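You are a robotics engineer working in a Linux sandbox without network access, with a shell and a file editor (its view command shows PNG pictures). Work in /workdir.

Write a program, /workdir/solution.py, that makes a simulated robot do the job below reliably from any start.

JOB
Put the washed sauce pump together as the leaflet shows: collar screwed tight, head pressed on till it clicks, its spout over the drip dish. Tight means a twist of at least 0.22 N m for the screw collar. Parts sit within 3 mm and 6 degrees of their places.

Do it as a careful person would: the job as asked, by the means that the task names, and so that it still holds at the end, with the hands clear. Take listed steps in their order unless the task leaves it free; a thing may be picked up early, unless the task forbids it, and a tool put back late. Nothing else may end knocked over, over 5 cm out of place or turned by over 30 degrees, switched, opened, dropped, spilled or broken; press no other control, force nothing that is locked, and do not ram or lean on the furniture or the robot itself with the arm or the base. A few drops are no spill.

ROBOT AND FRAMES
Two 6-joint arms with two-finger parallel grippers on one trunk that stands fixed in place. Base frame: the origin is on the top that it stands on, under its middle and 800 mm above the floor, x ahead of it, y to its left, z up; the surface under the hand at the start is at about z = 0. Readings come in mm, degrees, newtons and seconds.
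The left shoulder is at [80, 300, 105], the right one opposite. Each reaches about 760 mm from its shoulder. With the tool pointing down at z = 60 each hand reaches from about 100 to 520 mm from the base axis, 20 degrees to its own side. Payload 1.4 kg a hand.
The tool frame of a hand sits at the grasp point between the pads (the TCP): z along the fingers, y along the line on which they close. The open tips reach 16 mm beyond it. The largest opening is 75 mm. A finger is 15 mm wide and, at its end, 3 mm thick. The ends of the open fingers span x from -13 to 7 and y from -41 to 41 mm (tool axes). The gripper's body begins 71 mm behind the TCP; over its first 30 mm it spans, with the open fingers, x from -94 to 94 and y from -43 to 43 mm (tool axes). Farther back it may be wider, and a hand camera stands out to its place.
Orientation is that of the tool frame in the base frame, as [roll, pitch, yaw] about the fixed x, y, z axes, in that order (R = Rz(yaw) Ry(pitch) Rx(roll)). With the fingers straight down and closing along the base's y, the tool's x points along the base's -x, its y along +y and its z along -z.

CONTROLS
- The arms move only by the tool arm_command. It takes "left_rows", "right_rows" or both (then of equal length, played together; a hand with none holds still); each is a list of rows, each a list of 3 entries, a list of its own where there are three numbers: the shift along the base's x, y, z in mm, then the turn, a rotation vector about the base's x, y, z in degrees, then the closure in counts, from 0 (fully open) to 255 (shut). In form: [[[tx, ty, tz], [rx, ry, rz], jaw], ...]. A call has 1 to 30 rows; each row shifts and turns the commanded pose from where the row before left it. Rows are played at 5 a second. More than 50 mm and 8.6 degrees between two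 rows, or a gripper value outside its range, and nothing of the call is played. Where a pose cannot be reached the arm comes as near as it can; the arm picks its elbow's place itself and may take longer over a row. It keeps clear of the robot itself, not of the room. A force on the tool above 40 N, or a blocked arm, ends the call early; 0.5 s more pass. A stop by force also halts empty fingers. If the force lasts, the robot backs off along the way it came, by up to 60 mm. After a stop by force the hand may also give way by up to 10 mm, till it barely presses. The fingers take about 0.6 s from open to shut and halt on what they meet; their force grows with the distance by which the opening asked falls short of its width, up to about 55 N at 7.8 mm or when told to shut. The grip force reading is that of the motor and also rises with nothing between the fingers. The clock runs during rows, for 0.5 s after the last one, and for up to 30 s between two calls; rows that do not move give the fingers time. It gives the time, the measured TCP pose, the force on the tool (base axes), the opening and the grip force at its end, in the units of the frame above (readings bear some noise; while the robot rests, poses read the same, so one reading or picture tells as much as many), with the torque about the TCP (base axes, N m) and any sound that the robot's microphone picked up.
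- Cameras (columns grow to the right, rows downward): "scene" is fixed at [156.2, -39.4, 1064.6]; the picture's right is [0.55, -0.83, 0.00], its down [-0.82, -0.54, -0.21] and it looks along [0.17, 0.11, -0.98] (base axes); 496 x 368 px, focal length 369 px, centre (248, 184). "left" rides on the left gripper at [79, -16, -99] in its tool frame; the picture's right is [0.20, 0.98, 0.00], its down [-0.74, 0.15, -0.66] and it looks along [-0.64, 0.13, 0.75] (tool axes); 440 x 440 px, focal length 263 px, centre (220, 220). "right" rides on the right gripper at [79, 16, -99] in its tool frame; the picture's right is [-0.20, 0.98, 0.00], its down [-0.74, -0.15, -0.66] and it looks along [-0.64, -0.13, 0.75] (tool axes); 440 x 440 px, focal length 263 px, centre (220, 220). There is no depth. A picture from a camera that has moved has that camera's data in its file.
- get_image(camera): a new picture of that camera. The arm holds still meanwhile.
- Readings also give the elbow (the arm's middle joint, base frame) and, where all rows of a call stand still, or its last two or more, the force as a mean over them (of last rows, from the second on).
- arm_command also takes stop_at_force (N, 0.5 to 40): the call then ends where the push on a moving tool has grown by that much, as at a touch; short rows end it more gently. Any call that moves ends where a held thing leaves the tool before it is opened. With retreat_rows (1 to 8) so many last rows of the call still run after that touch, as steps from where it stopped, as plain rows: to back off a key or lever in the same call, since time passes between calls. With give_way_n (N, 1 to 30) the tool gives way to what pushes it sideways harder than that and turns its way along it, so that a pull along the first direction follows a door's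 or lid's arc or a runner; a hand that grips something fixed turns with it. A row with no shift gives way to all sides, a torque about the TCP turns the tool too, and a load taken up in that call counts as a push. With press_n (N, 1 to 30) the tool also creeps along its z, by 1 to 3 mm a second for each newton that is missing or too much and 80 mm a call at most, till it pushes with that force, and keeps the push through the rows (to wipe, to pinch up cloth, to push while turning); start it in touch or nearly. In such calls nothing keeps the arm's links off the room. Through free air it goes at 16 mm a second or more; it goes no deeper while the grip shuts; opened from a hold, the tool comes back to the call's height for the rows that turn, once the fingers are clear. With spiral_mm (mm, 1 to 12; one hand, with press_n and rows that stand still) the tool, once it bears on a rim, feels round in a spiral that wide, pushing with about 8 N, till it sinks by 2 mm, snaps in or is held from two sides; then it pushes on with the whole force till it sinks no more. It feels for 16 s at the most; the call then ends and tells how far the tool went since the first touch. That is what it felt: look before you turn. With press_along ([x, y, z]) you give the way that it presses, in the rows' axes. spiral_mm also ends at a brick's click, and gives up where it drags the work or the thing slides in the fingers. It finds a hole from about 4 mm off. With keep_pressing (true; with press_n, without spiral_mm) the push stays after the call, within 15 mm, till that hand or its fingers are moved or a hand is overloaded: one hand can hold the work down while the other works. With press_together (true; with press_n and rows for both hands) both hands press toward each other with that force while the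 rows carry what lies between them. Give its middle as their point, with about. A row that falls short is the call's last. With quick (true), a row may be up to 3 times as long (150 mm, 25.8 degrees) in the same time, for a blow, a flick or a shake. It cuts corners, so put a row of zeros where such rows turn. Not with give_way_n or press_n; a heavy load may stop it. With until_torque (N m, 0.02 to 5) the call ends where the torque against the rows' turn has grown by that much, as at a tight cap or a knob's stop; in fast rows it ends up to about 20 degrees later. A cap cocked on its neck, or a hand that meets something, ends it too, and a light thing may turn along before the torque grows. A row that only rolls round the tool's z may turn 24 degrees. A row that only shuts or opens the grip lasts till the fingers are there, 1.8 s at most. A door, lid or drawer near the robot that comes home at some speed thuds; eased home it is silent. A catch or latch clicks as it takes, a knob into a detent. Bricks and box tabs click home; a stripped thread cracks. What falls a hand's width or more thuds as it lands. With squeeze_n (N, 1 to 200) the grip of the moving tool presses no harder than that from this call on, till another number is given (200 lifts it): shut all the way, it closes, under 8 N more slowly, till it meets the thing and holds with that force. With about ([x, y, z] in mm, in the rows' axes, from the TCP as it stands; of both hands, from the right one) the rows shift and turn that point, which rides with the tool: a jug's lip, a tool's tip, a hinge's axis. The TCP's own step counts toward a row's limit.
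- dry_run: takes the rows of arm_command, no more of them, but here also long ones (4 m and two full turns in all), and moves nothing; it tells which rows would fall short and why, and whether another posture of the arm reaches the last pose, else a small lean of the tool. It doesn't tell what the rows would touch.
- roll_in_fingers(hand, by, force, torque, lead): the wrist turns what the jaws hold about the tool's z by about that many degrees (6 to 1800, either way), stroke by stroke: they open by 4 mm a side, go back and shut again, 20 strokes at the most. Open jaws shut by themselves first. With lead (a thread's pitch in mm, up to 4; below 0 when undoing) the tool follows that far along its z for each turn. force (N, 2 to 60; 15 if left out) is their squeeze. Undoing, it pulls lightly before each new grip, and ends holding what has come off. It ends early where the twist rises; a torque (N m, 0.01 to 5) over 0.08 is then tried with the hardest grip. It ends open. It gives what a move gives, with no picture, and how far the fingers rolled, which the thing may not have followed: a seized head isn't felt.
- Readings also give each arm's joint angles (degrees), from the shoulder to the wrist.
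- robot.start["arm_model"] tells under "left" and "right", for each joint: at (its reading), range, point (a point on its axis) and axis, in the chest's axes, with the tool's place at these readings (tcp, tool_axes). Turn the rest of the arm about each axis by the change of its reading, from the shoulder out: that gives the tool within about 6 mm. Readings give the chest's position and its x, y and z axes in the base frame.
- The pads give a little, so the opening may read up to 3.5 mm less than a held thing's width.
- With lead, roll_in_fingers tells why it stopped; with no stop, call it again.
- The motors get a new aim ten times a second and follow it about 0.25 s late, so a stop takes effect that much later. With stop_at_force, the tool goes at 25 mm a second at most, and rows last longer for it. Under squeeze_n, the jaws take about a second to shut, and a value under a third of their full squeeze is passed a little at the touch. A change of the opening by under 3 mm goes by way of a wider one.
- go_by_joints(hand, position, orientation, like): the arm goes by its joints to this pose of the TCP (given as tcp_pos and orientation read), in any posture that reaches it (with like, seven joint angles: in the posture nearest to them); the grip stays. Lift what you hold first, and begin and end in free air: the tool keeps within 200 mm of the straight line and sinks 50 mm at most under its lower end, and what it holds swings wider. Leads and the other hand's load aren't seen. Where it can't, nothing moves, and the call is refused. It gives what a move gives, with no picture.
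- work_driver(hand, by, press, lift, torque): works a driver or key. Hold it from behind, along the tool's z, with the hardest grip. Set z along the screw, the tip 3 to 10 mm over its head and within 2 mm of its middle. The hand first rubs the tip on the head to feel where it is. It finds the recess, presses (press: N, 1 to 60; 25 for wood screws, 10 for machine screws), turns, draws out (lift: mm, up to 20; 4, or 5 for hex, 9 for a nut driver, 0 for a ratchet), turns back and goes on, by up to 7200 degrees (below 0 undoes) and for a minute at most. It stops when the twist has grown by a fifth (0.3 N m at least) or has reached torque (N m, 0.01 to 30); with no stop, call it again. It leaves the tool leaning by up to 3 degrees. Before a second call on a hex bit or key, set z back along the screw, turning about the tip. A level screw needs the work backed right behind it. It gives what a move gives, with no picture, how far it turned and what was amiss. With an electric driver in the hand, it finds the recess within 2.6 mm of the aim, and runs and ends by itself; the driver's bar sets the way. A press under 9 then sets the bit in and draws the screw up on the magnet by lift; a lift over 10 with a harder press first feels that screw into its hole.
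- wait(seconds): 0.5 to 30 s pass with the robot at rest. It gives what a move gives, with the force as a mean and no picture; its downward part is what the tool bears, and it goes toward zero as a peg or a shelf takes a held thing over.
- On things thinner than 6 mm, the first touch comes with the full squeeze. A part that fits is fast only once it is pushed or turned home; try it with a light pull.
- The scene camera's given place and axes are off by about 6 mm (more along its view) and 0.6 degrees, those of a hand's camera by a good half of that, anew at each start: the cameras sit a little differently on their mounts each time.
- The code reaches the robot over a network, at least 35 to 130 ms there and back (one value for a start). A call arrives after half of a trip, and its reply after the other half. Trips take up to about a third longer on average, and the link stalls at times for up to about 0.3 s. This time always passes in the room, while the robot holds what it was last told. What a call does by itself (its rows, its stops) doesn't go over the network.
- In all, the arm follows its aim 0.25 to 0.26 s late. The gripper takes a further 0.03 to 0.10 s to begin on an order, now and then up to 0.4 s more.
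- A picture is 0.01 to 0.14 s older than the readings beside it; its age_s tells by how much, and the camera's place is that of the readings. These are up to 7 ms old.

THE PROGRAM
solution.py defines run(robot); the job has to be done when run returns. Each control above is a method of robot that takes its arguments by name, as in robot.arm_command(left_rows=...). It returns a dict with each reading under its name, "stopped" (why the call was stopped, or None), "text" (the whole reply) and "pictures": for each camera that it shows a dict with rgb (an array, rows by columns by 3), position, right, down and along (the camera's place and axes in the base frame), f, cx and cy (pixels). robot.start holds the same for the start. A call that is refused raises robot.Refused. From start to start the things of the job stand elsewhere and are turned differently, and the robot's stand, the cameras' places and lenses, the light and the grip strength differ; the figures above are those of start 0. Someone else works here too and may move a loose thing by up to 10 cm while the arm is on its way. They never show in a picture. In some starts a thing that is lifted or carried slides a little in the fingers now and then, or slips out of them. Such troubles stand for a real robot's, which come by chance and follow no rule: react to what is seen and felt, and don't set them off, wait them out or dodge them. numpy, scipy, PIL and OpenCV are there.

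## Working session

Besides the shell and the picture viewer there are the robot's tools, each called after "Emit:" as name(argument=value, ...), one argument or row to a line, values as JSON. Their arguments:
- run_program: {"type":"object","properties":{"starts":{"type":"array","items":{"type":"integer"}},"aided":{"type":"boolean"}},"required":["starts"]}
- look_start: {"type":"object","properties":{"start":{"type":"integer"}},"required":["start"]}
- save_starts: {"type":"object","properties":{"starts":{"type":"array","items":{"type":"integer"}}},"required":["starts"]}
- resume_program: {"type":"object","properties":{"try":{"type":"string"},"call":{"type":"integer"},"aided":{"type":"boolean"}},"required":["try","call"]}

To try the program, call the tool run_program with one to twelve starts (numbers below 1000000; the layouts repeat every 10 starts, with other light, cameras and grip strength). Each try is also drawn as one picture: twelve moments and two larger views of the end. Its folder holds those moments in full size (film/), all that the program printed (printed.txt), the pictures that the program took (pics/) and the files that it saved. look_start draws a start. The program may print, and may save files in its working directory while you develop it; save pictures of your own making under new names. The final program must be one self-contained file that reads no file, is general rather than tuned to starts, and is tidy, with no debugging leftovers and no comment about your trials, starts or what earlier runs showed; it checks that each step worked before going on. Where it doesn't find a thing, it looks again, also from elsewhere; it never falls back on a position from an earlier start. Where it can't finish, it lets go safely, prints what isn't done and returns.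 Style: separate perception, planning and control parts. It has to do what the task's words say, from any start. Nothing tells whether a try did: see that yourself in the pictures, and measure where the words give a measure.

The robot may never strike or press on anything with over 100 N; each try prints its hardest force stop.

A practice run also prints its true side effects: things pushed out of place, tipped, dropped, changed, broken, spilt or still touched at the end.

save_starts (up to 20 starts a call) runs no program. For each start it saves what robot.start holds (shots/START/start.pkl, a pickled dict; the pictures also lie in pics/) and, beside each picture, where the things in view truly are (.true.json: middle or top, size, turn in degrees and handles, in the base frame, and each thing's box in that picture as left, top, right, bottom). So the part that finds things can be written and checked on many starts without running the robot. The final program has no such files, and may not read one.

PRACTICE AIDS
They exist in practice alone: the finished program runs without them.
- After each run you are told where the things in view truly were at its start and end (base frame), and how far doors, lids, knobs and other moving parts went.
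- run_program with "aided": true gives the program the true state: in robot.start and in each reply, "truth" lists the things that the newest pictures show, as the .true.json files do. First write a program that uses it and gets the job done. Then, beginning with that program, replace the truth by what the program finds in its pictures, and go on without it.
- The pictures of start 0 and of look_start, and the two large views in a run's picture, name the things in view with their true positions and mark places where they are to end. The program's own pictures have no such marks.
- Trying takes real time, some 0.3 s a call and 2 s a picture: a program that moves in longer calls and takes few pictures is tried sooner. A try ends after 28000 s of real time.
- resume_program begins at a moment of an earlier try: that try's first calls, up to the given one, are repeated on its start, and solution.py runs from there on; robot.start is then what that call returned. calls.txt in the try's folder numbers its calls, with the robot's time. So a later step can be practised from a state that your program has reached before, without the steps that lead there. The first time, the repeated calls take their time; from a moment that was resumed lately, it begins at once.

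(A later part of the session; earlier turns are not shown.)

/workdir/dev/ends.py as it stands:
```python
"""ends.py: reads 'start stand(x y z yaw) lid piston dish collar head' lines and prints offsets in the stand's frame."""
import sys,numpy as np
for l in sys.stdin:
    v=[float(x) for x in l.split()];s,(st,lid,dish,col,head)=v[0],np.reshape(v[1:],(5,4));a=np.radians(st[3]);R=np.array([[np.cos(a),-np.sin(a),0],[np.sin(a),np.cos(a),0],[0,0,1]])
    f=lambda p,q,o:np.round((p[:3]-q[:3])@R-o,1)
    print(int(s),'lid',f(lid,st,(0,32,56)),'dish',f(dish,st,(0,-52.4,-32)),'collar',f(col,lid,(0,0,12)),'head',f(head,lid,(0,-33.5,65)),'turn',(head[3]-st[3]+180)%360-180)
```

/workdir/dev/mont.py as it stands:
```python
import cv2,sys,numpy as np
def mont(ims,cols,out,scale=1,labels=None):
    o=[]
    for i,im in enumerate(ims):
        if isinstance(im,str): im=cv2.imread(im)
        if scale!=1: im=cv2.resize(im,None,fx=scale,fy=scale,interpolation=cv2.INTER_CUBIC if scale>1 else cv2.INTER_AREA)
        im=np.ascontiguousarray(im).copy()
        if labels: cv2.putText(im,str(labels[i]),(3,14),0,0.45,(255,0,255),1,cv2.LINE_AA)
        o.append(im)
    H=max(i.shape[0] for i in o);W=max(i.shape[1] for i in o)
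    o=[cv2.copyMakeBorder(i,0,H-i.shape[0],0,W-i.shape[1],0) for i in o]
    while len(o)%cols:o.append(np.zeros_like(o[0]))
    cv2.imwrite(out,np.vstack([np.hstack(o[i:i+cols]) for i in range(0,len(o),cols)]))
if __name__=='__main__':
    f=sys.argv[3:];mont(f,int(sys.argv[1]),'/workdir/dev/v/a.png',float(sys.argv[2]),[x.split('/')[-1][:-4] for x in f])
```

Emit:
run_program(
  starts=[100,101,102,103,104,105,106,107,108,109],
)

```text
start 100: the program ran to its end; ended at 712 s after 327 calls; force stops 0; side effects: none; picture: runs/029_start100/film.png
truly, at the start (base frame, mm): sauce pump stand middle [314.0, -145.0, 97.0], turned -97.0 degrees; pump lid middle [509.0, 227.0, 68.0], turned 60.0 degrees; pump barrel middle [524.0, -59.0, 63.0], turned -173.0 degrees; return spring middle [398.0, 302.0, 68.0], turned -128.0 degrees; piston middle [470.0, -85.0, 86.0], turned -155.0 degrees; drip dish middle [284.0, 197.0, 64.0], turned 83.0 degrees; screw collar middle [283.0, 19.0, 63.0], turned 178.0 degrees; pump head middle [370.0, 205.0, 80.0], turned 0.0 degrees; bun bottom middle [421.0, -317.0, 28.0]; dial middle [340.0, 400.0, 96.0], turned to 0.0 degrees (shut 0.0, open 355.0); bun bottom middle [318.0, -318.0, 28.0]; kitchen timer middle [340.0, 400.0, 65.0], turned -65.0 degrees; pump drying board middle [392.0, 140.0, 66.0], turned -90.0 degrees; tomato slice middle [445.0, -430.0, 22.0]; tongs middle [557.0, 389.0, 63.0], turned -2.0 degrees; tomato slice middle [310.0, -444.0, 22.0]
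truly, at the end (base frame, mm): sauce pump stand middle [314.0, -145.0, 97.0], turned -98.0 degrees; pump lid middle [345.0, -152.0, 152.0], turned 81.0 degrees; piston middle [344.0, -153.0, 179.0], turned 166.0 degrees; drip dish middle [262.0, -136.0, 65.0], turned 82.0 degrees; screw collar middle [345.0, -152.0, 165.0], turned 159.0 degrees; pump head middle [311.0, -150.0, 216.0], turned -98.0 degrees; tomato slice middle [310.0, -444.0, 22.0]; bun bottom middle [318.0, -318.0, 28.0]; dial middle [340.0, 400.0, 96.0], turned to 0.0 degrees (shut 0.0, open 355.0); bamboo board middle [376.0, -480.0, 10.0], turned -85.0 degrees; lettuce leaf middle [337.0, -546.0, 21.0], its own corners [[312.0, -495.0, 19.0], [286.0, -579.0, 21.0], [377.0, -574.0, 27.0], [376.0, -499.0, 23.0]], 100% lying open; lettuce leaf middle [338.0, -551.0, 25.0], its own corners [[297.0, -515.0, 23.0], [289.0, -568.0, 23.0], [372.0, -599.0, 38.0], [371.0, -513.0, 26.0]], 100% lying open; bun bottom middle [421.0, -317.0, 28.0]; tomato slice middle [445.0, -430.0, 22.0]; bun top middle [341.0, -663.0, 31.0]; pump drying board middle [389.0, 138.0, 66.0], turned -90.0 degrees
truly, parts that move: dial turns from 0 (shut) to 355 (open) degrees: 0 at the start, 0 to 0 on the way, 0 at the end

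start 101: the program ran to its end; ended at 863 s after 395 calls; force stops 0; side effects: none; picture: runs/029_start101/film.png
truly, at the start (base frame, mm): sauce pump stand middle [233.0, -108.0, 96.0], turned 24.0 degrees; pump lid middle [403.0, 266.0, 69.0], turned 68.0 degrees; pump barrel middle [366.0, -30.0, 92.0], turned -47.0 degrees; valve ball middle [302.0, 101.0, 61.0], turned -164.0 degrees; return spring middle [255.0, 365.0, 68.0], turned 106.0 degrees; piston middle [427.0, 24.0, 86.0], turned -86.0 degrees; drip dish middle [202.0, 252.0, 64.0], turned -89.0 degrees; screw collar middle [179.0, 85.0, 64.0], turned 17.0 degrees; pump head middle [270.0, 257.0, 80.0], turned 1.0 degrees; bun bottom middle [321.0, -267.0, 28.0]; tomato slice middle [345.0, -380.0, 22.0]; pump drying board middle [293.0, 193.0, 66.0], turned -89.0 degrees; tongs middle [457.0, 439.0, 63.0], turned -2.0 degrees; bun bottom middle [218.0, -268.0, 28.0]; part-fried beef patty middle [597.0, -278.0, 68.0]; bamboo board middle [276.0, -430.0, 10.0], turned -85.0 degrees
truly, at the end (base frame, mm): sauce pump stand middle [232.0, -111.0, 96.0], turned 22.0 degrees; pump lid middle [220.0, -83.0, 153.0], turned 21.0 degrees; drip dish middle [251.0, -157.0, 62.0], turned 22.0 degrees; screw collar middle [220.0, -84.0, 165.0], turned 60.0 degrees; pump head middle [233.0, -118.0, 215.0], turned 21.0 degrees; tomato slice middle [210.0, -394.0, 22.0]; bamboo board middle [276.0, -430.0, 10.0], turned -85.0 degrees; tomato slice middle [345.0, -380.0, 22.0]; lettuce leaf middle [238.0, -501.0, 25.0], its own corners [[197.0, -465.0, 23.0], [189.0, -518.0, 23.0], [272.0, -549.0, 38.0], [271.0, -463.0, 26.0]], 100% lying open; lettuce leaf middle [237.0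, -496.0, 21.0], its own corners [[212.0, -445.0, 19.0], [186.0, -529.0, 21.0], [277.0, -524.0, 27.0], [276.0, -449.0, 23.0]], 100% lying open; bun bottom middle [218.0, -268.0, 28.0]; bun bottom middle [321.0, -267.0, 28.0]; dial middle [240.0, 450.0, 96.0], turned to 0.0 degrees (shut 0.0, open 355.0); bun top middle [241.0, -613.0, 31.0]; pump drying board middle [292.0, 193.0, 66.0], turned -90.0 degrees; kitchen timer middle [240.0, 450.0, 65.0], turned -65.0 degrees
truly, parts that move: drip tray slides from 0 (shut) to 85 (open) mm: 0 at the start, 0 to 0 on the way, 0 at the end; dial turns from 0 (shut) to 355 (open) degrees: 0 at the start, 0 to 0 on the way, 0 at the end

start 102: the program ran to its end; ended at 730 s after 340 calls; force stops 0; side effects: none; picture: runs/029_start102/film.png
truly, at the start (base frame, mm): sauce pump stand middle [340.0, -124.0, 98.0], turned -128.0 degrees; pump lid middle [410.0, 195.0, 69.0], turned -90.0 degrees; pump barrel middle [517.0, 109.0, 92.0], turned -21.0 degrees; valve ball middle [371.0, 75.0, 61.0], turned 41.0 degrees; return spring middle [321.0, 75.0, 74.0], turned -168.0 degrees; piston middle [460.0, 85.0, 92.0], turned -33.0 degrees; drip dish middle [244.0, 276.0, 63.0], turned 100.0 degrees; screw collar middle [228.0, 66.0, 64.0], turned 145.0 degrees; pump head middle [320.0, 205.0, 80.0], turned 0.0 degrees; bun bottom middle [371.0, -317.0, 28.0]; tongs middle [507.0, 389.0, 63.0], turned -2.0 degrees; dial middle [290.0, 400.0, 96.0], turned to 0.0 degrees (shut 0.0, open 355.0); kitchen timer middle [290.0, 400.0, 65.0], turned -65.0 degrees; bun bottom middle [268.0, -318.0, 28.0]; tomato slice middle [395.0, -430.0, 22.0]; pump drying board middle [342.0, 140.0, 66.0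], turned -90.0 degrees
truly, at the end (base frame, mm): sauce pump stand middle [340.0, -125.0, 98.0], turned -128.0 degrees; pump lid middle [365.0, -147.0, 153.0], turned -129.0 degrees; piston middle [364.0, -149.0, 180.0], turned -19.0 degrees; drip dish middle [299.0, -91.0, 68.0], turned 53.0 degrees; screw collar middle [365.0, -148.0, 165.0], turned 116.0 degrees; pump head middle [337.0, -131.0, 218.0], turned -128.0 degrees; bun bottom middle [268.0, -318.0, 28.0]; bun bottom middle [371.0, -317.0, 28.0]; bamboo board middle [326.0, -480.0, 10.0], turned -85.0 degrees; dial middle [290.0, 400.0, 96.0], turned to 0.0 degrees (shut 0.0, open 355.0); tomato slice middle [395.0, -430.0, 22.0]; lettuce leaf middle [287.0, -546.0, 21.0], its own corners [[262.0, -495.0, 19.0], [236.0, -579.0, 21.0], [327.0, -574.0, 27.0], [326.0, -499.0, 23.0]], 100% lying open; lettuce leaf middle [288.0, -551.0, 25.0], its own corners [[247.0, -515.0, 23.0], [239.0, -568.0, 23.0], [322.0, -599.0, 38.0], [321.0, -513.0, 26.0]], 100% lying open; kitchen timer middle [290.0, 400.0, 65.0], turned -65.0 degrees; bun top middle [291.0, -663.0, 31.0]; pump drying board middle [342.0, 140.0, 66.0], turned -90.0 degrees
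truly, parts that move: dial turns from 0 (shut) to 355 (open) degrees: 0 at the start, 0 to 0 on the way, 0 at the end; drip tray slides from 0 (shut) to 85 (open) mm: 0 at the start, 0 to 0 on the way, 0 at the end

start 103: the program ran to its end; ended at 759 s after 356 calls; force stops 0; side effects: none; picture: runs/029_start103/film.png
truly, at the start (base frame, mm): sauce pump stand middle [355.0, -119.0, 98.0], turned -25.0 degrees; pump lid middle [456.0, 228.0, 68.0], turned -107.0 degrees; pump barrel middle [433.0, 106.0, 98.0], turned 75.0 degrees; return spring middle [269.0, 78.0, 74.0], turned 25.0 degrees; piston middle [494.0, -11.0, 86.0], turned -76.0 degrees; drip dish middle [269.0, 268.0, 64.0], turned 73.0 degrees; screw collar middle [365.0, 118.0, 64.0], turned -2.0 degrees; pump head middle [329.0, 222.0, 80.0], turned -6.0 degrees; bun bottom middle [371.0, -317.0, 28.0]; tongs middle [507.0, 389.0, 63.0], turned -2.0 degrees; dial middle [290.0, 400.0, 96.0], turned to 0.0 degrees (shut 0.0, open 355.0); kitchen timer middle [290.0, 400.0, 65.0], turned -65.0 degrees; bun bottom middle [268.0, -318.0, 28.0]; pump drying board middle [344.0, 155.0, 66.0], turned -96.0 degrees; tomato slice middle [395.0, -430.0, 22.0]; tomato slice middle [260.0, -444.0, 22.0]
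truly, at the end (base frame, mm): sauce pump stand middle [355.0, -119.0, 98.0], turned -25.0 degrees; pump lid middle [368.0, -91.0, 154.0], turned 155.0 degrees; drip dish middle [333.0, -165.0, 66.0], turned -24.0 degrees; screw collar middle [368.0, -91.0, 166.0], turned 21.0 degrees; pump head middle [356.0, -122.0, 218.0], turned -23.0 degrees; tomato slice middle [260.0, -444.0, 22.0]; bun bottom middle [268.0, -318.0, 28.0]; bun bottom middle [371.0, -317.0, 28.0]; bamboo board middle [326.0, -480.0, 10.0], turned -85.0 degrees; tomato slice middle [395.0, -430.0, 22.0]; lettuce leaf middle [287.0, -546.0, 21.0], its own corners [[262.0, -495.0, 19.0], [236.0, -579.0, 21.0], [327.0, -574.0, 27.0], [326.0, -499.0, 23.0]], 100% lying open; lettuce leaf middle [288.0, -551.0, 25.0], its own corners [[247.0, -515.0, 23.0], [239.0, -568.0, 23.0], [322.0, -599.0, 38.0], [321.0, -513.0, 26.0]], 100% lying open; dial middle [290.0, 400.0, 96.0], turned to 0.0 degrees (shut 0.0, open 355.0); kitchen timer middle [290.0, 400.0, 65.0], turned -65.0 degrees; bun top middle [291.0, -663.0, 31.0]; pump drying board middle [344.0, 155.0, 66.0], turned -96.0 degrees
truly, parts that move: dial turns from 0 (shut) to 355 (open) degrees: 0 at the start, 0 to 0 on the way, 0 at the end; drip tray slides from 0 (shut) to 85 (open) mm: 0 at the start, 0 to 0 on the way, 0 at the end

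start 104: the program ran to its end; ended at 722 s after 338 calls; force stops 0; side effects: none; picture: runs/029_start104/film.png
truly, at the start (base frame, mm): sauce pump stand middle [313.0, -106.0, 98.0], turned 174.0 degrees; pump lid middle [453.0, 203.0, 69.0], turned -92.0 degrees; pump barrel middle [551.0, -20.0, 92.0], turned -71.0 degrees; valve ball middle [378.0, 217.0, 61.0], turned -59.0 degrees; return spring middle [337.0, 128.0, 74.0], turned 172.0 degrees; piston middle [572.0, 33.0, 86.0], turned 144.0 degrees; drip dish middle [266.0, 186.0, 64.0], turned -99.0 degrees; screw collar middle [282.0, 55.0, 64.0], turned 126.0 degrees; pump head middle [312.0, 297.0, 62.0], turned -78.0 degrees; bun bottom middle [421.0, -317.0, 28.0]; dial middle [340.0, 400.0, 96.0], turned to 0.0 degrees (shut 0.0, open 355.0); bun bottom middle [318.0, -318.0, 28.0]; kitchen timer middle [340.0, 400.0, 65.0], turned -65.0 degrees; pump drying board middle [383.0, 150.0, 66.0], turned -92.0 degrees; tomato slice middle [445.0, -430.0, 22.0]; tongs middle [557.0, 389.0, 63.0], turned -2.0 degrees
truly, at the end (base frame, mm): sauce pump stand middle [313.0, -106.0, 98.0], turned 174.0 degrees; pump lid middle [311.0, -139.0, 153.0], turned 173.0 degrees; piston middle [311.0, -139.0, 180.0], turned 95.0 degrees; drip dish middle [319.0, -55.0, 67.0], turned 174.0 degrees; screw collar middle [312.0, -139.0, 166.0], turned 87.0 degrees; pump head middle [316.0, -107.0, 219.0], turned 174.0 degrees; tomato slice middle [310.0, -444.0, 22.0]; bun bottom middle [318.0, -318.0, 28.0]; bamboo board middle [376.0, -480.0, 10.0], turned -85.0 degrees; lettuce leaf middle [337.0, -546.0, 21.0], its own corners [[312.0, -495.0, 19.0], [286.0, -579.0, 21.0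], [377.0, -574.0, 27.0], [376.0, -499.0, 23.0]], 100% lying open; lettuce leaf middle [338.0, -551.0, 25.0], its own corners [[297.0, -515.0, 23.0], [289.0, -568.0, 23.0], [372.0, -599.0, 38.0], [371.0, -513.0, 26.0]], 100% lying open; dial middle [340.0, 400.0, 96.0], turned to 0.0 degrees (shut 0.0, open 355.0); bun bottom middle [421.0, -317.0, 28.0]; tomato slice middle [445.0, -430.0, 22.0]; kitchen timer middle [340.0, 400.0, 65.0], turned -65.0 degrees; bun top middle [341.0, -663.0, 31.0]
truly, parts that move: dial turns from 0 (shut) to 355 (open) degrees: 0 at the start, 0 to 0 on the way, 0 at the end

start 105: the program ran to its end; ended at 796 s after 368 calls; force stops 0; side effects: none; picture: runs/029_start105/film.png
truly, at the start (base frame, mm): sauce pump stand middle [325.0, -211.0, 96.0], turned -27.0 degrees; pump lid middle [410.0, 145.0, 69.0], turned -90.0 degrees; pump barrel middle [496.0, -133.0, 92.0], turned -111.0 degrees; return spring middle [354.0, 255.0, 68.0], turned 176.0 degrees; piston middle [509.0, -68.0, 86.0], turned 45.0 degrees; drip dish middle [271.0, 264.0, 58.0], turned 4.0 degrees; screw collar middle [232.0, 60.0, 64.0], turned -91.0 degrees; pump head middle [283.0, 149.0, 68.0], turned 100.0 degrees; bun bottom middle [371.0, -367.0, 28.0]; dial middle [290.0, 350.0, 96.0], turned to 0.0 degrees (shut 0.0, open 355.0); tongs middle [507.0, 339.0, 63.0], turned -2.0 degrees; kitchen timer middle [290.0, 350.0, 65.0], turned -65.0 degrees; bun bottom middle [268.0, -368.0, 28.0]; tomato slice middle [395.0, -480.0, 22.0]; pump drying board middle [342.0, 90.0, 66.0], turned -90.0 degrees; bamboo board middle [326.0, -530.0, 10.0], turned -85.0 degrees
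truly, at the end (base frame, mm): sauce pump stand middle [325.0, -212.0, 96.0], turned -27.0 degrees; pump lid middle [340.0, -187.0, 153.0], turned 153.0 degrees; piston middle [340.0, -191.0, 180.0], turned 57.0 degrees; drip dish middle [303.0, -256.0, 62.0], turned -27.0 degrees; screw collar middle [340.0, -188.0, 166.0], turned 169.0 degrees; pump head middle [324.0, -222.0, 215.0], turned -30.0 degrees; bun bottom middle [268.0, -368.0, 28.0]; bun bottom middle [371.0, -367.0, 28.0]; dial middle [290.0, 350.0, 96.0], turned to 0.0 degrees (shut 0.0, open 355.0); tomato slice middle [395.0, -480.0, 22.0]; bamboo board middle [326.0, -530.0, 10.0], turned -85.0 degrees; kitchen timer middle [290.0, 350.0, 65.0], turned -65.0 degrees; lettuce leaf middle [287.0, -596.0, 21.0], its own corners [[262.0, -545.0, 19.0], [236.0, -629.0, 21.0], [327.0, -624.0, 27.0], [326.0, -549.0, 23.0]], 100% lying open; lettuce leaf middle [288.0, -601.0, 25.0], its own corners [[247.0, -565.0, 23.0], [239.0, -618.0, 23.0], [322.0, -649.0, 38.0], [321.0, -563.0, 26.0]], 100% lying open; tongs middle [507.0, 339.0, 63.0], turned -2.0 degrees; pump drying board middle [342.0, 90.0, 66.0], turned -90.0 degrees
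truly, parts that move: dial turns from 0 (shut) to 355 (open) degrees: 0 at the start, 0 to 0 on the way, 0 at the end; drip tray slides from 0 (shut) to 85 (open) mm: 0 at the start, 0 to 0 on the way, 0 at the end

start 106: the program ran to its end; ended at 782 s after 352 calls; force stops 0; side effects: none; picture: runs/029_start106/film.png
truly, at the start (base frame, mm): sauce pump stand middle [252.0, -130.0, 98.0], turned -90.0 degrees; pump lid middle [360.0, 145.0, 69.0], turned -90.0 degrees; pump barrel middle [437.0, -91.0, 92.0], turned 108.0 degrees; return spring middle [184.0, 97.0, 74.0], turned -106.0 degrees; piston middle [475.0, 17.0, 86.0], turned 68.0 degrees; drip dish middle [199.0, 231.0, 62.0], turned -12.0 degrees; screw collar middle [204.0, 15.0, 64.0], turned -90.0 degrees; pump head middle [270.0, 155.0, 80.0], turned 0.0 degrees; tongs middle [457.0, 339.0, 63.0], turned -2.0 degrees; bun bottom middle [321.0, -367.0, 28.0]; bun bottom middle [218.0, -368.0, 28.0]; tomato slice middle [345.0, -480.0, 22.0]; part-fried beef patty middle [597.0, -378.0, 68.0]; pump drying board middle [292.0, 90.0, 66.0], turned -90.0 degrees; bamboo board middle [276.0, -530.0, 10.0], turned -85.0 degrees; drip tray middle [526.0, -551.0, 23.0], slid to 0.0 (shut 0.0, open 85.0)
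truly, at the end (base frame, mm): sauce pump stand middle [299.0, -151.0, 98.0], turned -87.0 degrees; pump lid middle [331.0, -149.0, 154.0], turned -88.0 degrees; piston middle [330.0, -150.0, 180.0], turned 69.0 degrees; drip dish middle [249.0, -154.0, 66.0], turned 95.0 degrees; screw collar middle [331.0, -149.0, 166.0], turned -128.0 degrees; pump head middle [297.0, -152.0, 218.0], turned -87.0 degrees; bun bottom middle [218.0, -368.0, 28.0]; bun bottom middle [321.0, -367.0, 28.0]; tomato slice middle [210.0, -494.0, 22.0]; tomato slice middle [345.0, -480.0, 22.0]; dial middle [240.0, 350.0, 96.0], turned to 0.0 degrees (shut 0.0, open 355.0); bamboo board middle [276.0, -530.0, 10.0], turned -85.0 degrees; lettuce leaf middle [237.0, -596.0, 21.0], its own corners [[212.0, -545.0, 19.0], [186.0, -629.0, 21.0], [277.0, -624.0, 27.0], [276.0, -549.0, 23.0]], 100% lying open; lettuce leaf middle [238.0, -601.0, 25.0], its own corners [[197.0, -565.0, 23.0], [189.0, -618.0, 23.0], [272.0, -649.0, 38.0], [271.0, -563.0, 26.0]], 100% lying open; tongs middle [457.0, 339.0, 63.0], turned -2.0 degrees; pump drying board middle [292.0, 90.0, 66.0], turned -90.0 degrees
truly, parts that move: drip tray slides from 0 (shut) to 85 (open) mm: 0 at the start, 0 to 0 on the way, 0 at the end; dial turns from 0 (shut) to 355 (open) degrees: 0 at the start, 0 to 0 on the way, 0 at the end

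start 107: the program ran to its end; ended at 865 s after 393 calls; force stops 0; side effects: none; picture: runs/029_start107/film.png
truly, at the start (base frame, mm): sauce pump stand middle [340.0, -168.0, 98.0], turned -142.0 degrees; pump lid middle [408.0, 141.0, 69.0], turned -90.0 degrees; pump barrel middle [461.0, -13.0, 98.0], turned 67.0 degrees; return spring middle [226.0, -19.0, 74.0], turned 152.0 degrees; piston middle [523.0, 143.0, 86.0], turned 1.0 degrees; drip dish middle [244.0, 232.0, 61.0], turned 8.0 degrees; screw collar middle [241.0, 106.0, 64.0], turned 162.0 degrees; pump head middle [318.0, 151.0, 80.0], turned 0.0 degrees; bun bottom middle [371.0, -367.0, 28.0]; dial middle [290.0, 350.0, 96.0], turned to 0.0 degrees (shut 0.0, open 355.0); tongs middle [507.0, 339.0, 63.0], turned -2.0 degrees; kitchen timer middle [290.0, 350.0, 65.0], turned -65.0 degrees; bun bottom middle [268.0, -368.0, 28.0]; tomato slice middle [395.0, -480.0, 22.0]; pump drying board middle [340.0, 86.0, 66.0], turned -90.0 degrees; tomato slice middle [260.0, -494.0, 22.0]
truly, at the end (base frame, mm): sauce pump stand middle [340.0, -168.0, 98.0], turned -142.0 degrees; pump lid middle [359.0, -196.0, 153.0], turned -143.0 degrees; piston middle [358.0, -197.0, 180.0], turned -52.0 degrees; drip dish middle [308.0, -126.0, 68.0], turned 38.0 degrees; screw collar middle [358.0, -196.0, 165.0], turned 157.0 degrees; pump head middle [337.0, -173.0, 218.0], turned -142.0 degrees; bun bottom middle [268.0, -368.0, 28.0]; tomato slice middle [260.0, -494.0, 22.0]; dial middle [290.0, 350.0, 96.0], turned to 0.0 degrees (shut 0.0, open 355.0); bun bottom middle [371.0, -367.0, 28.0]; tomato slice middle [395.0, -480.0, 22.0]; kitchen timer middle [290.0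, 350.0, 65.0], turned -65.0 degrees; bamboo board middle [326.0, -530.0, 10.0], turned -85.0 degrees; lettuce leaf middle [287.0, -596.0, 21.0], its own corners [[262.0, -545.0, 19.0], [236.0, -629.0, 21.0], [327.0, -624.0, 27.0], [326.0, -549.0, 23.0]], 100% lying open; lettuce leaf middle [288.0, -601.0, 25.0], its own corners [[247.0, -565.0, 23.0], [239.0, -618.0, 23.0], [322.0, -649.0, 38.0], [321.0, -563.0, 26.0]], 100% lying open; tongs middle [507.0, 339.0, 63.0], turned -2.0 degrees
truly, parts that move: dial turns from 0 (shut) to 355 (open) degrees: 0 at the start, 0 to 0 on the way, 0 at the end

start 108: the program ran to its end; ended at 724 s after 338 calls; force stops 0; side effects: none; picture: runs/029_start108/film.png
truly, at the start (base frame, mm): sauce pump stand middle [255.0, -137.0, 98.0], turned -88.0 degrees; pump lid middle [377.0, 163.0, 69.0], turned -151.0 degrees; pump barrel middle [438.0, -104.0, 92.0], turned 124.0 degrees; valve ball middle [194.0, -44.0, 55.0], turned -140.0 degrees; return spring middle [265.0, 278.0, 68.0], turned 178.0 degrees; piston middle [458.0, -32.0, 86.0], turned 66.0 degrees; drip dish middle [202.0, 150.0, 64.0], turned -90.0 degrees; screw collar middle [194.0, 254.0, 58.0], turned 56.0 degrees; pump head middle [270.0, 155.0, 80.0], turned 0.0 degrees; tongs middle [457.0, 339.0, 63.0], turned -2.0 degrees; bun bottom middle [321.0, -367.0, 28.0]; dial middle [240.0, 350.0, 96.0], turned to 0.0 degrees (shut 0.0, open 355.0); kitchen timer middle [240.0, 350.0, 65.0], turned -65.0 degrees; tomato slice middle [345.0, -480.0, 22.0]; bun bottom middle [218.0, -368.0, 28.0]; part-fried beef patty middle [597.0, -378.0, 68.0]
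truly, at the end (base frame, mm): sauce pump stand middle [255.0, -137.0, 98.0], turned -88.0 degrees; pump lid middle [287.0, -137.0, 154.0], turned 91.0 degrees; piston middle [287.0, -136.0, 180.0], turned 40.0 degrees; drip dish middle [203.0, -139.0, 66.0], turned -88.0 degrees; screw collar middle [287.0, -137.0, 166.0], turned -40.0 degrees; pump head middle [254.0, -137.0, 217.0], turned -88.0 degrees; bun bottom middle [218.0, -368.0, 28.0]; bun bottom middle [321.0, -367.0, 28.0]; dial middle [240.0, 350.0, 96.0], turned to 0.0 degrees (shut 0.0, open 355.0); tomato slice middle [345.0, -480.0, 22.0]; bamboo board middle [276.0, -530.0, 10.0], turned -85.0 degrees; kitchen timer middle [240.0, 350.0, 65.0], turned -65.0 degrees; tongs middle [457.0, 339.0, 63.0], turned -2.0 degrees; pump drying board middle [292.0, 90.0, 66.0], turned -90.0 degrees; bun top middle [369.0, -695.0, 30.0]; drip tray middle [526.0, -551.0, 23.0], slid to 0.0 (shut 0.0, open 85.0)
truly, parts that move: dial turns from 0 (shut) to 355 (open) degrees: 0 at the start, 0 to 0 on the way, 0 at the end; drip tray slides from 0 (shut) to 85 (open) mm: 0 at the start, 0 to 0 on the way, 0 at the end

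start 109: the program ran to its end; ended at 761 s after 353 calls; force stops 0; side effects: none; picture: runs/029_start109/film.png
truly, at the start (base frame, mm): sauce pump stand middle [232.0, -123.0, 98.0], turned -94.0 degrees; pump lid middle [360.0, 145.0, 69.0], turned -90.0 degrees; pump barrel middle [416.0, -14.0, 98.0], turned 42.0 degrees; return spring middle [256.0, 67.0, 74.0], turned 153.0 degrees; piston middle [342.0, 43.0, 92.0], turned 129.0 degrees; drip dish middle [205.0, 188.0, 64.0], turned -91.0 degrees; screw collar middle [171.0, 13.0, 64.0], turned -48.0 degrees; pump head middle [270.0, 155.0, 80.0], turned 0.0 degrees; tongs middle [457.0, 339.0, 63.0], turned -2.0 degrees; bun bottom middle [321.0, -367.0, 28.0]; dial middle [240.0, 350.0, 96.0], turned to 0.0 degrees (shut 0.0, open 355.0); kitchen timer middle [240.0, 350.0, 65.0], turned -65.0 degrees; tomato slice middle [345.0, -480.0, 22.0]; bun bottom middle [218.0, -368.0, 28.0]; part-fried beef patty middle [597.0, -378.0, 68.0]; pump drying board middle [292.0, 90.0, 66.0], turned -90.0 degrees
truly, at the end (base frame, mm): sauce pump stand middle [232.0, -123.0, 98.0], turned -94.0 degrees; pump lid middle [263.0, -125.0, 154.0], turned -95.0 degrees; piston middle [263.0, -126.0, 180.0], turned 161.0 degrees; drip dish middle [181.0, -118.0, 66.0], turned 87.0 degrees; screw collar middle [263.0, -125.0, 166.0], turned -83.0 degrees; pump head middle [230.0, -123.0, 219.0], turned -95.0 degrees; bun bottom middle [218.0, -368.0, 28.0]; bun bottom middle [321.0, -367.0, 28.0]; tomato slice middle [210.0, -494.0, 22.0]; dial middle [240.0, 350.0, 96.0], turned to 0.0 degrees (shut 0.0, open 355.0); tomato slice middle [345.0, -480.0, 22.0]; bamboo board middle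 [276.0, -530.0, 10.0], turned -85.0 degrees; kitchen timer middle [240.0, 350.0, 65.0], turned -65.0 degrees; lettuce leaf middle [237.0, -596.0, 21.0], its own corners [[212.0, -545.0, 19.0], [186.0, -629.0, 21.0], [277.0, -624.0, 27.0], [276.0, -549.0, 23.0]], 100% lying open; lettuce leaf middle [238.0, -601.0, 25.0], its own corners [[197.0, -565.0, 23.0], [189.0, -618.0, 23.0], [272.0, -649.0, 38.0], [271.0, -563.0, 26.0]], 100% lying open; tongs middle [457.0, 339.0, 63.0], turned -2.0 degrees
truly, parts that move: dial turns from 0 (shut) to 355 (open) degrees: 0 at the start, 0 to 0 on the way, 0 at the end; drip tray slides from 0 (shut) to 85 (open) mm: 0 at the start, 0 to 0 on the way, 0 at the end
```

```bash
cd /workdir/dev; wc -c ../runs/029*/printed.txt | cat; python3 ends.py <<'E'
100 314 -145 97 -98  345 -152 152 81  262 -136 65 82  345 -152 165 0  311 -150 216 -98
101 232 -111 96 22  220 -83 153 21  251 -157 62 22  220 -84 165 0  233 -118 215 21
102 340 -125 98 -128  365 -147 153 0  299 -91 68 53  365 -148 165 0  337 -131 218 -128
103 355 -119 98 -25  368 -91 154 0  333 -165 66 0  368 -91 166 0  356 -122 218 -23
104 313 -106 98 174  311 -139 153 0  319 -55 67 0  312 -139 166 0  316 -107 219 174
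105 325 -212 96 -27  340 -187 153 0  303 -256 62 0  340 -188 166 0  324 -222 215 -30
106 299 -151 98 -87  331 -149 154 0  249 -154 66 0  331 -149 166 0  297 -152 218 -87
107 340 -168 98 -142  359 -196 153 0  308 -126 68 0  358 -196 165 0  337 -173 218 -142
108 255 -137 98 -88  287 -137 154 0  203 -139 66 0  287 -137 166 0  254 -137 217 -88
109 232 -123 98 -94  263 -125 154 0  181 -118 66 0  263 -125 166 0  230 -123 219 -95
E
ls ../runs/029_start106/ ; cat pv.py
```

```text
0 ../runs/029_start100/printed.txt
0 ../runs/029_start101/printed.txt
0 ../runs/029_start102/printed.txt
0 ../runs/029_start103/printed.txt
0 ../runs/029_start104/printed.txt
0 ../runs/029_start105/printed.txt
0 ../runs/029_start106/printed.txt
0 ../runs/029_start107/printed.txt
0 ../runs/029_start108/printed.txt
0 ../runs/029_start109/printed.txt
0 total
100 lid [ 2.6 -0.3 -1. ] dish [-1.7 -0.3  0. ] collar [0. 0. 1.] head [ 2.8 -0.4 -1. ] turn 0.0
101 lid [-0.6 -1.5  1. ] dish [ 0.4  2.6 -2. ] collar [-0.4 -0.9  0. ] head [-1.1 -3.8 -3. ] turn -1.0
102 lid [ 1.9  1.2 -1. ] dish [-1.6 -0.8  2. ] collar [0.8 0.6 0. ] head [4.6 1.6 0. ] turn 0.0
103 lid [-0.1 -1.1  0. ] dish [-0.5  1.4  0. ] collar [0. 0. 0.] head [ 2.2  0.3 -1. ] turn 2.0
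104 lid [-1.5  1.  -1. ] dish [-0.6  1.1  1. ] collar [-1.  -0.1  1. ] head [-1.6  1.2  1. ] turn 0.0
105 lid [ 2.  -2.9  1. ] dish [ 0.4  3.2 -2. ] collar [ 0.5 -0.9  1. ] head [ 1.6 -4.9 -3. ] turn -3.0
106 lid [-0.3  0.1  0. ] dish [0.4 2.3 0. ] collar [0. 0. 0.] head [ 1.2 -0.6 -1. ] turn 0.0
107 lid [ 2.3  1.8 -1. ] dish [-0.6 -0.4  2. ] collar [ 0.8 -0.6  0. ] head [3.2 1.8 0. ] turn 0.0
108 lid [ 1.1 -0.   0. ] dish [0.2 0.4 0. ] collar [0. 0. 0.] head [-1.2  0.5 -2. ] turn 0.0
109 lid [-0.2 -0.9  0. ] dish [-1.4  1.2  0. ] collar [0. 0. 0.] head [0.3 0.4 0. ] turn -1.0
calls.txt
film
film.png
pics
printed.txt
solution.py
"""pv.py RUN cols scale x0,y0,x1,y1 n...: crops of a plain run's pictures."""
import cv2,glob,sys
from mont import mont
run,cols,k,box=sys.argv[1],int(sys.argv[2]),float(sys.argv[3]),eval(sys.argv[4]);I=[];L=[]
for n in sys.argv[5:]:
    f=glob.glob(f'/workdir/runs/{run}/pics/{int(n):03d}_*.png')[0];im=cv2.imread(f)[box[1]:box[3],box[0]:box[2]]
    I.append(cv2.resize(im,None,fx=k,fy=k,interpolation=cv2.INTER_CUBIC));L.append(f.split('/')[-1][:5])
mont(I,cols,'/workdir/dev/v/a.png',1,L)
```

View /workdir/runs/029_start106/film.png

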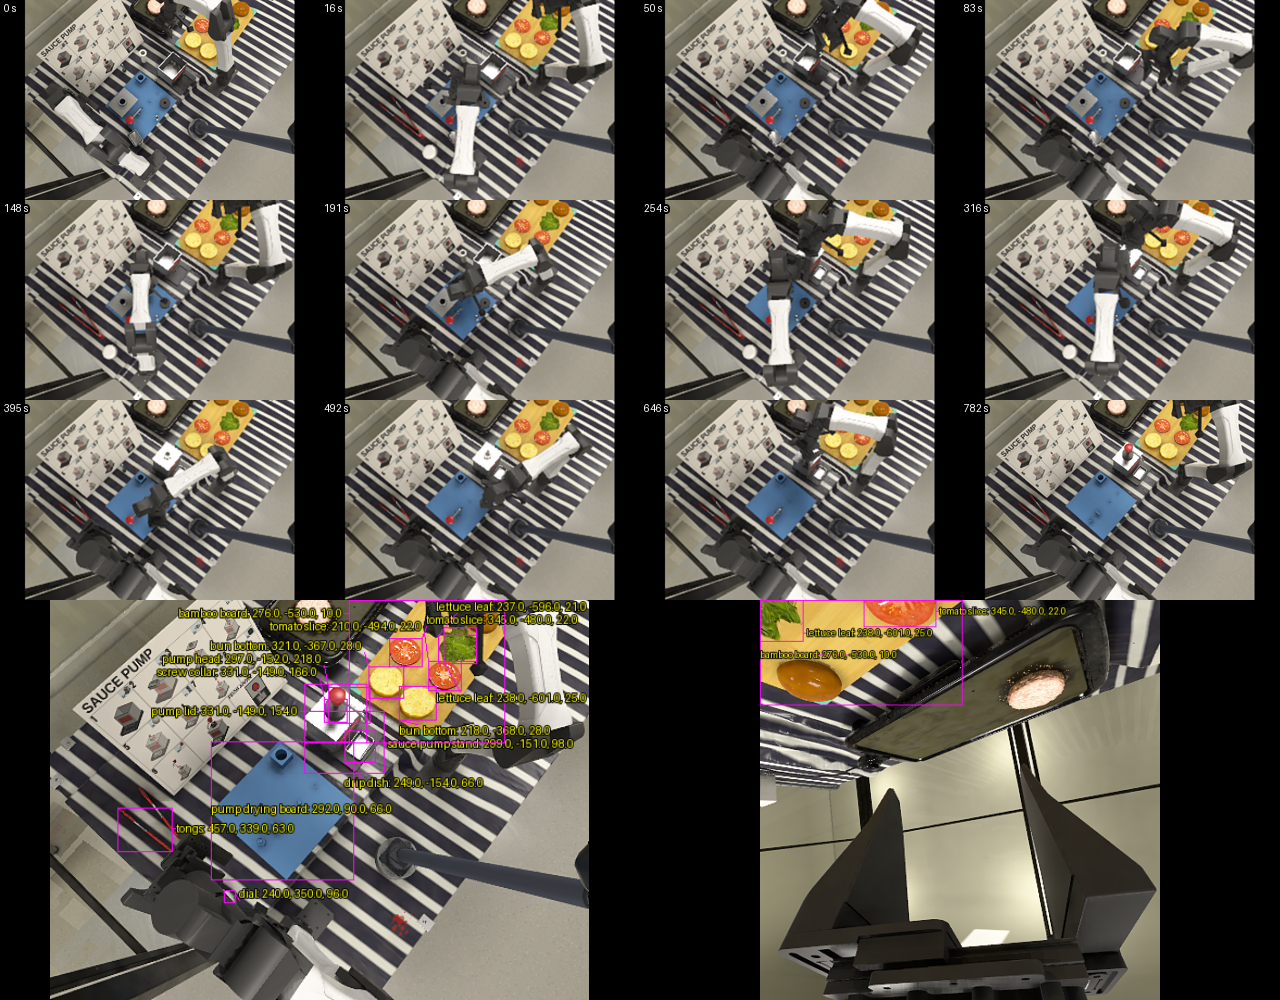

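View /workdir/runs/029_start105/film.png

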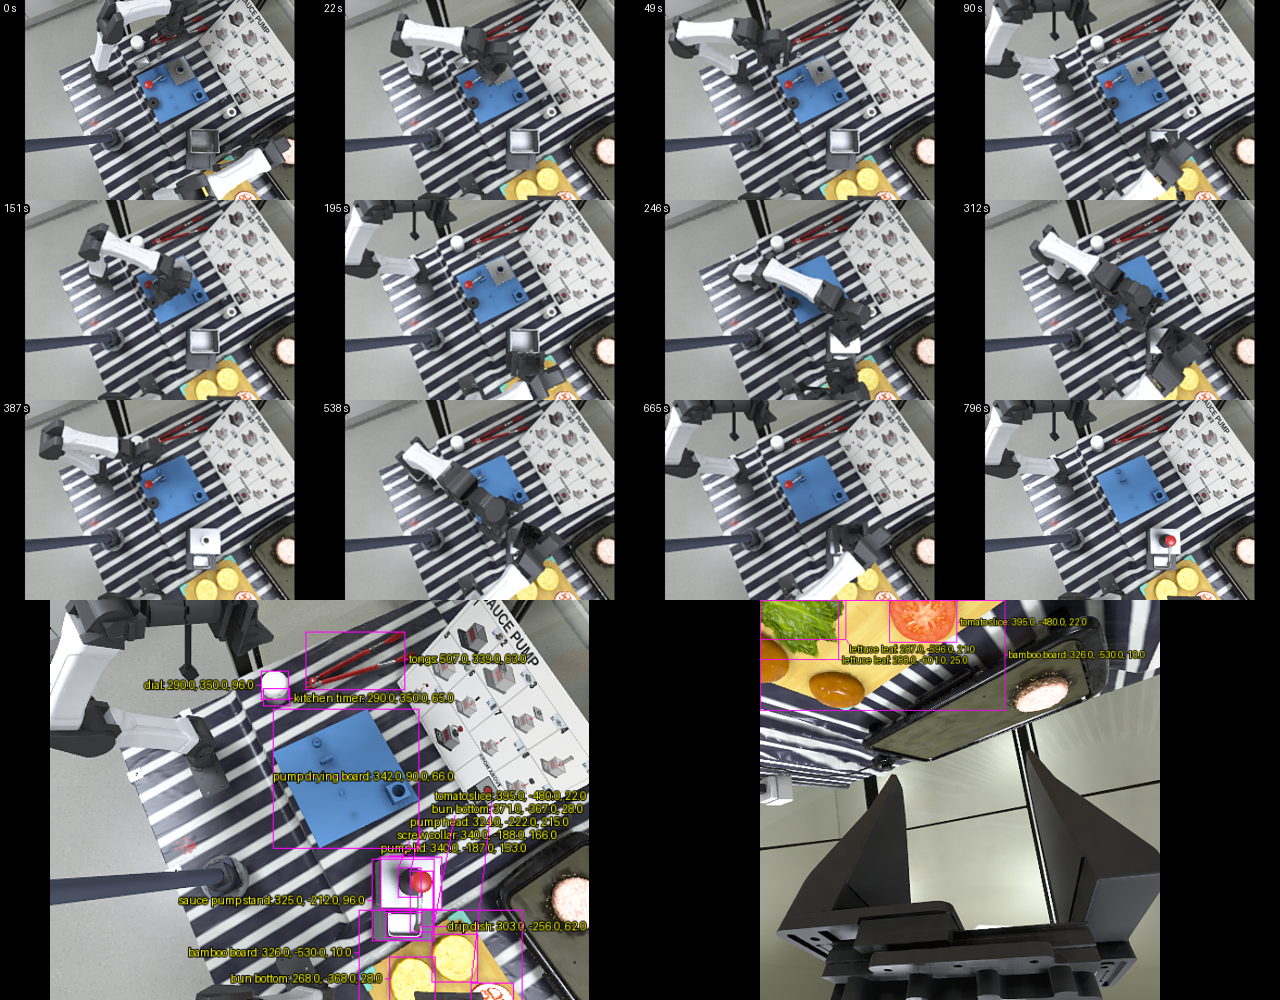

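```bash
cd /workdir/runs && head -c 600 029_start101/calls.txt; echo; for s in 100 101 102 103 104 105 106 107 108 109; do echo $s $(grep -ci "thud" 029_start$s/calls.txt) $(grep -ci "snap" 029_start$s/calls.txt) $(ls 029_start$s/pics/*.png | wc -l) scene: $(ls 029_start$s/pics/*scene.png | sed 's/.*\///;s/_.*//' | tr '\n' ' '); done; sed -n '100,104p' 029_start101/calls.txt | cut -c1-250
```

```text
1 5.1 s arm_command
2 10.1 s arm_command
3 10.2 s get_image
4 15.2 s arm_command
5 15.3 s get_image
6 22.1 s arm_command
7 25.1 s arm_command
8 25.2 s get_image
9 30.6 s arm_command
10 30.7 s get_image
11 34.1 s arm_command
12 34.2 s get_image
13 38.1 s arm_command
14 38.2 s get_image
15 40.6 s arm_command
16 40.7 s get_image
17 44.8 s arm_command
18 44.9 s get_image
19 47.5 s arm_command
20 51.7 s arm_command
21 51.8 s get_image
22 54.9 s arm_command
23 55.0 s get_image
24 57.4 s arm_command
25 57.5 s get_image
26 59.5 s arm_command
27 59.7 s get_image
28 61.7 s arm_command
29 61.8 s get_imag
100 0 0 119 scene: 000 004 066 069 076 080
101 0 0 141 scene: 000 005 134
102 0 0 124 scene: 000 004
103 0 0 125 scene: 000 004
104 0 0 122 scene: 000 004
105 0 0 132 scene: 000 004
106 0 0 125 scene: 000 005
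107 0 0 138 scene: 000 005 110
108 0 0 122 scene: 000 004 070 073 080 084
109 0 0 126 scene: 000 005 182 185 190
100 242.4 s get_image
101 244.6 s arm_command
102 244.7 s get_image
103 251.3 s arm_command
104 251.4 s get_image
```

```bash
cd /workdir/dev && ls ../runs/029_start101/pics/*.png | sed 's/.*\///;s/.png//' | awk -F_ '$1>=92 && $1<=150' | tr '\n' ' '; echo; ls ../runs/029_start107/pics/*.png | sed 's/.*\///;s/.png//' | awk -F_ '$1>=60 && $1<=125' | tr '\n' ' '; echo;  ls ../runs/029_start106/pics/*.png | sed 's/.*\///;s/.png//' | awk -F_ '$1<=100' | tr '\n' ' '; cat mont.py
```

```text
093_right 094_left 100_right 101_left 105_right 106_left 110_left 112_left 121_left 124_left 126_left 128_left 130_left 133_left 134_scene 137_left 139_left 143_left 147_left 148_right 150_left 
066_left 070_left 078_left 080_left 082_left 094_left 097_left 099_left 103_left 105_left 109_right 110_scene 114_left 116_left 121_left 
000_left 000_right 000_scene 005_scene 008_left 012_left 014_left 017_left 019_left 022_left 024_left 027_left 031_right 033_right 036_right 038_right 041_right 043_right 046_right 048_right 050_right 054_right 058_left 061_left 067_left 071_left 078_left 082_right 085_right 090_right 093_right 094_left 097_right 098_left import cv2,sys,numpy as np
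def mont(ims,cols,out,scale=1,labels=None):
    o=[]
    for i,im in enumerate(ims):
        if isinstance(im,str): im=cv2.imread(im)
        if scale!=1: im=cv2.resize(im,None,fx=scale,fy=scale,interpolation=cv2.INTER_CUBIC if scale>1 else cv2.INTER_AREA)
        im=np.ascontiguousarray(im).copy()
        if labels: cv2.putText(im,str(labels[i]),(3,14),0,0.45,(255,0,255),1,cv2.LINE_AA)
        o.append(im)
    H=max(i.shape[0] for i in o);W=max(i.shape[1] for i in o)
    o=[cv2.copyMakeBorder(i,0,H-i.shape[0],0,W-i.shape[1],0) for i in o]
    while len(o)%cols:o.append(np.zeros_like(o[0]))
    cv2.imwrite(out,np.vstack([np.hstack(o[i:i+cols]) for i in range(0,len(o),cols)]))
if __name__=='__main__':
    f=sys.argv[3:];mont(f,int(sys.argv[1]),'/workdir/dev/v/a.png',float(sys.argv[2]),[x.split('/')[-1][:-4] for x in f])
```

```bash
cd /workdir/dev && P=../runs/029_start; python3 mont.py 5 0.55 ${P}101/pics/{110_left,112_left,121_left,134_scene,137_left}.png ${P}107/pics/{070_left,078_left,080_left,082_left,110_scene}.png ${P}106/pics/{005_scene,054_right,090_right,093_right,094_left}.png
```

```text
(no output)
```

View /workdir/dev/v/a.png

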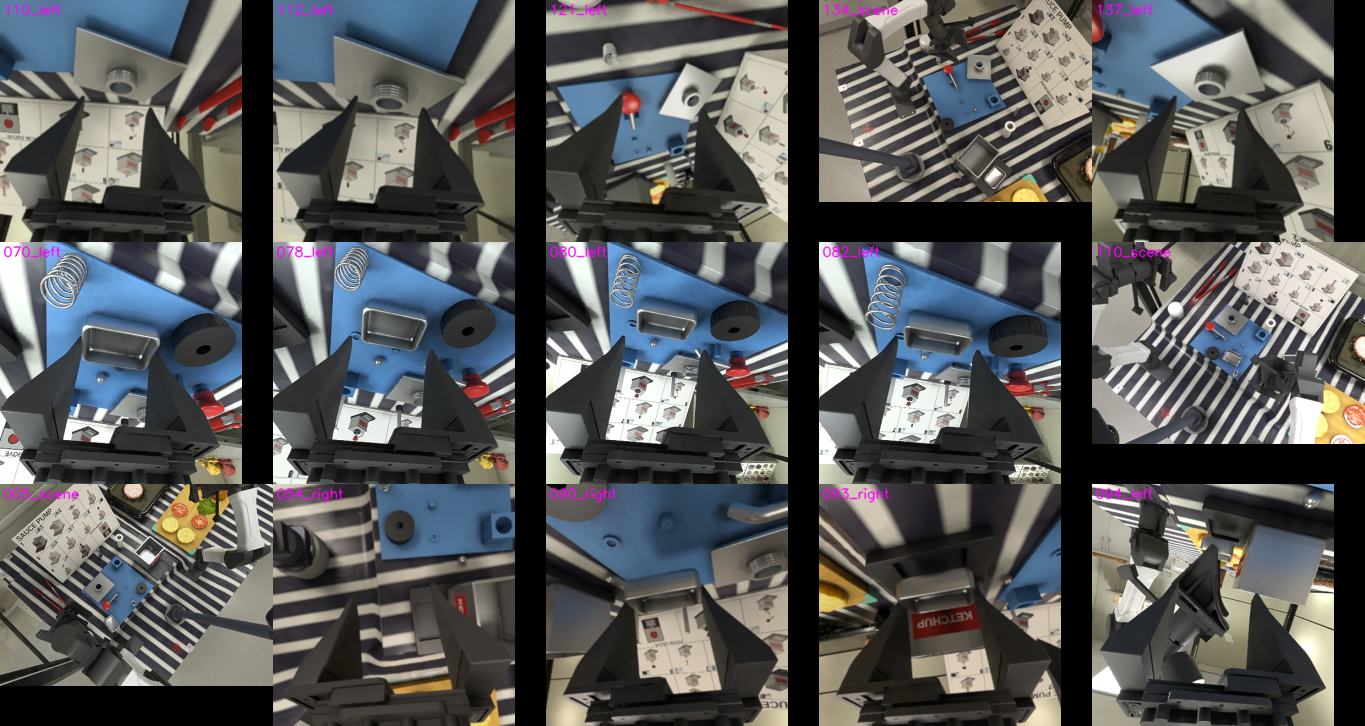

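```bash
cd /workdir/dev && ls ../runs/029_start106/film; python3 - <<'E'
import cv2,glob
from mont import mont
F=sorted(glob.glob('../runs/029_start106/film/*.png'));I=[];L=[]
for f in F[:8]+F[11:12]:
    im=cv2.imread(f);h,w=im.shape[:2];I.append(cv2.resize(im[int(h*.12):int(h*.62),int(w*.35):int(w*.78)],(400,345),interpolation=cv2.INTER_CUBIC));L.append(f.split('/')[-1])
mont(I,3,'v/a.png',1,L)
E
awk '$1>=112 && $1<=121' ../runs/029_start101/calls.txt | tr '\n' ';'; echo; awk '$1>=82 && $1<=94' ../runs/029_start107/calls.txt | tr '\n' ';'
```

```text
00_0s.png
01_16s.png
02_50s.png
03_83s.png
04_148s.png
05_191s.png
06_254s.png
07_316s.png
08_395s.png
09_492s.png
10_646s.png
11_782s.png
112 275.2 s arm_command;113 275.4 s get_image;114 278.1 s arm_command;115 279.9 s arm_command;116 282.7 s arm_command;117 282.8 s get_image;118 287.7 s arm_command;119 295.3 s arm_command;120 295.4 s get_image;121 295.6 s get_image;
82 199.4 s get_image;83 201.6 s arm_command;84 201.7 s get_image;85 206.7 s arm_command;86 210.7 s arm_command;87 210.8 s get_image;88 210.9 s get_image;89 232.3 s arm_command;90 236.0 s arm_command;91 236.1 s get_image;92 239.6 s arm_command;93 239.8 s get_image;94 242.6 s arm_command;
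```

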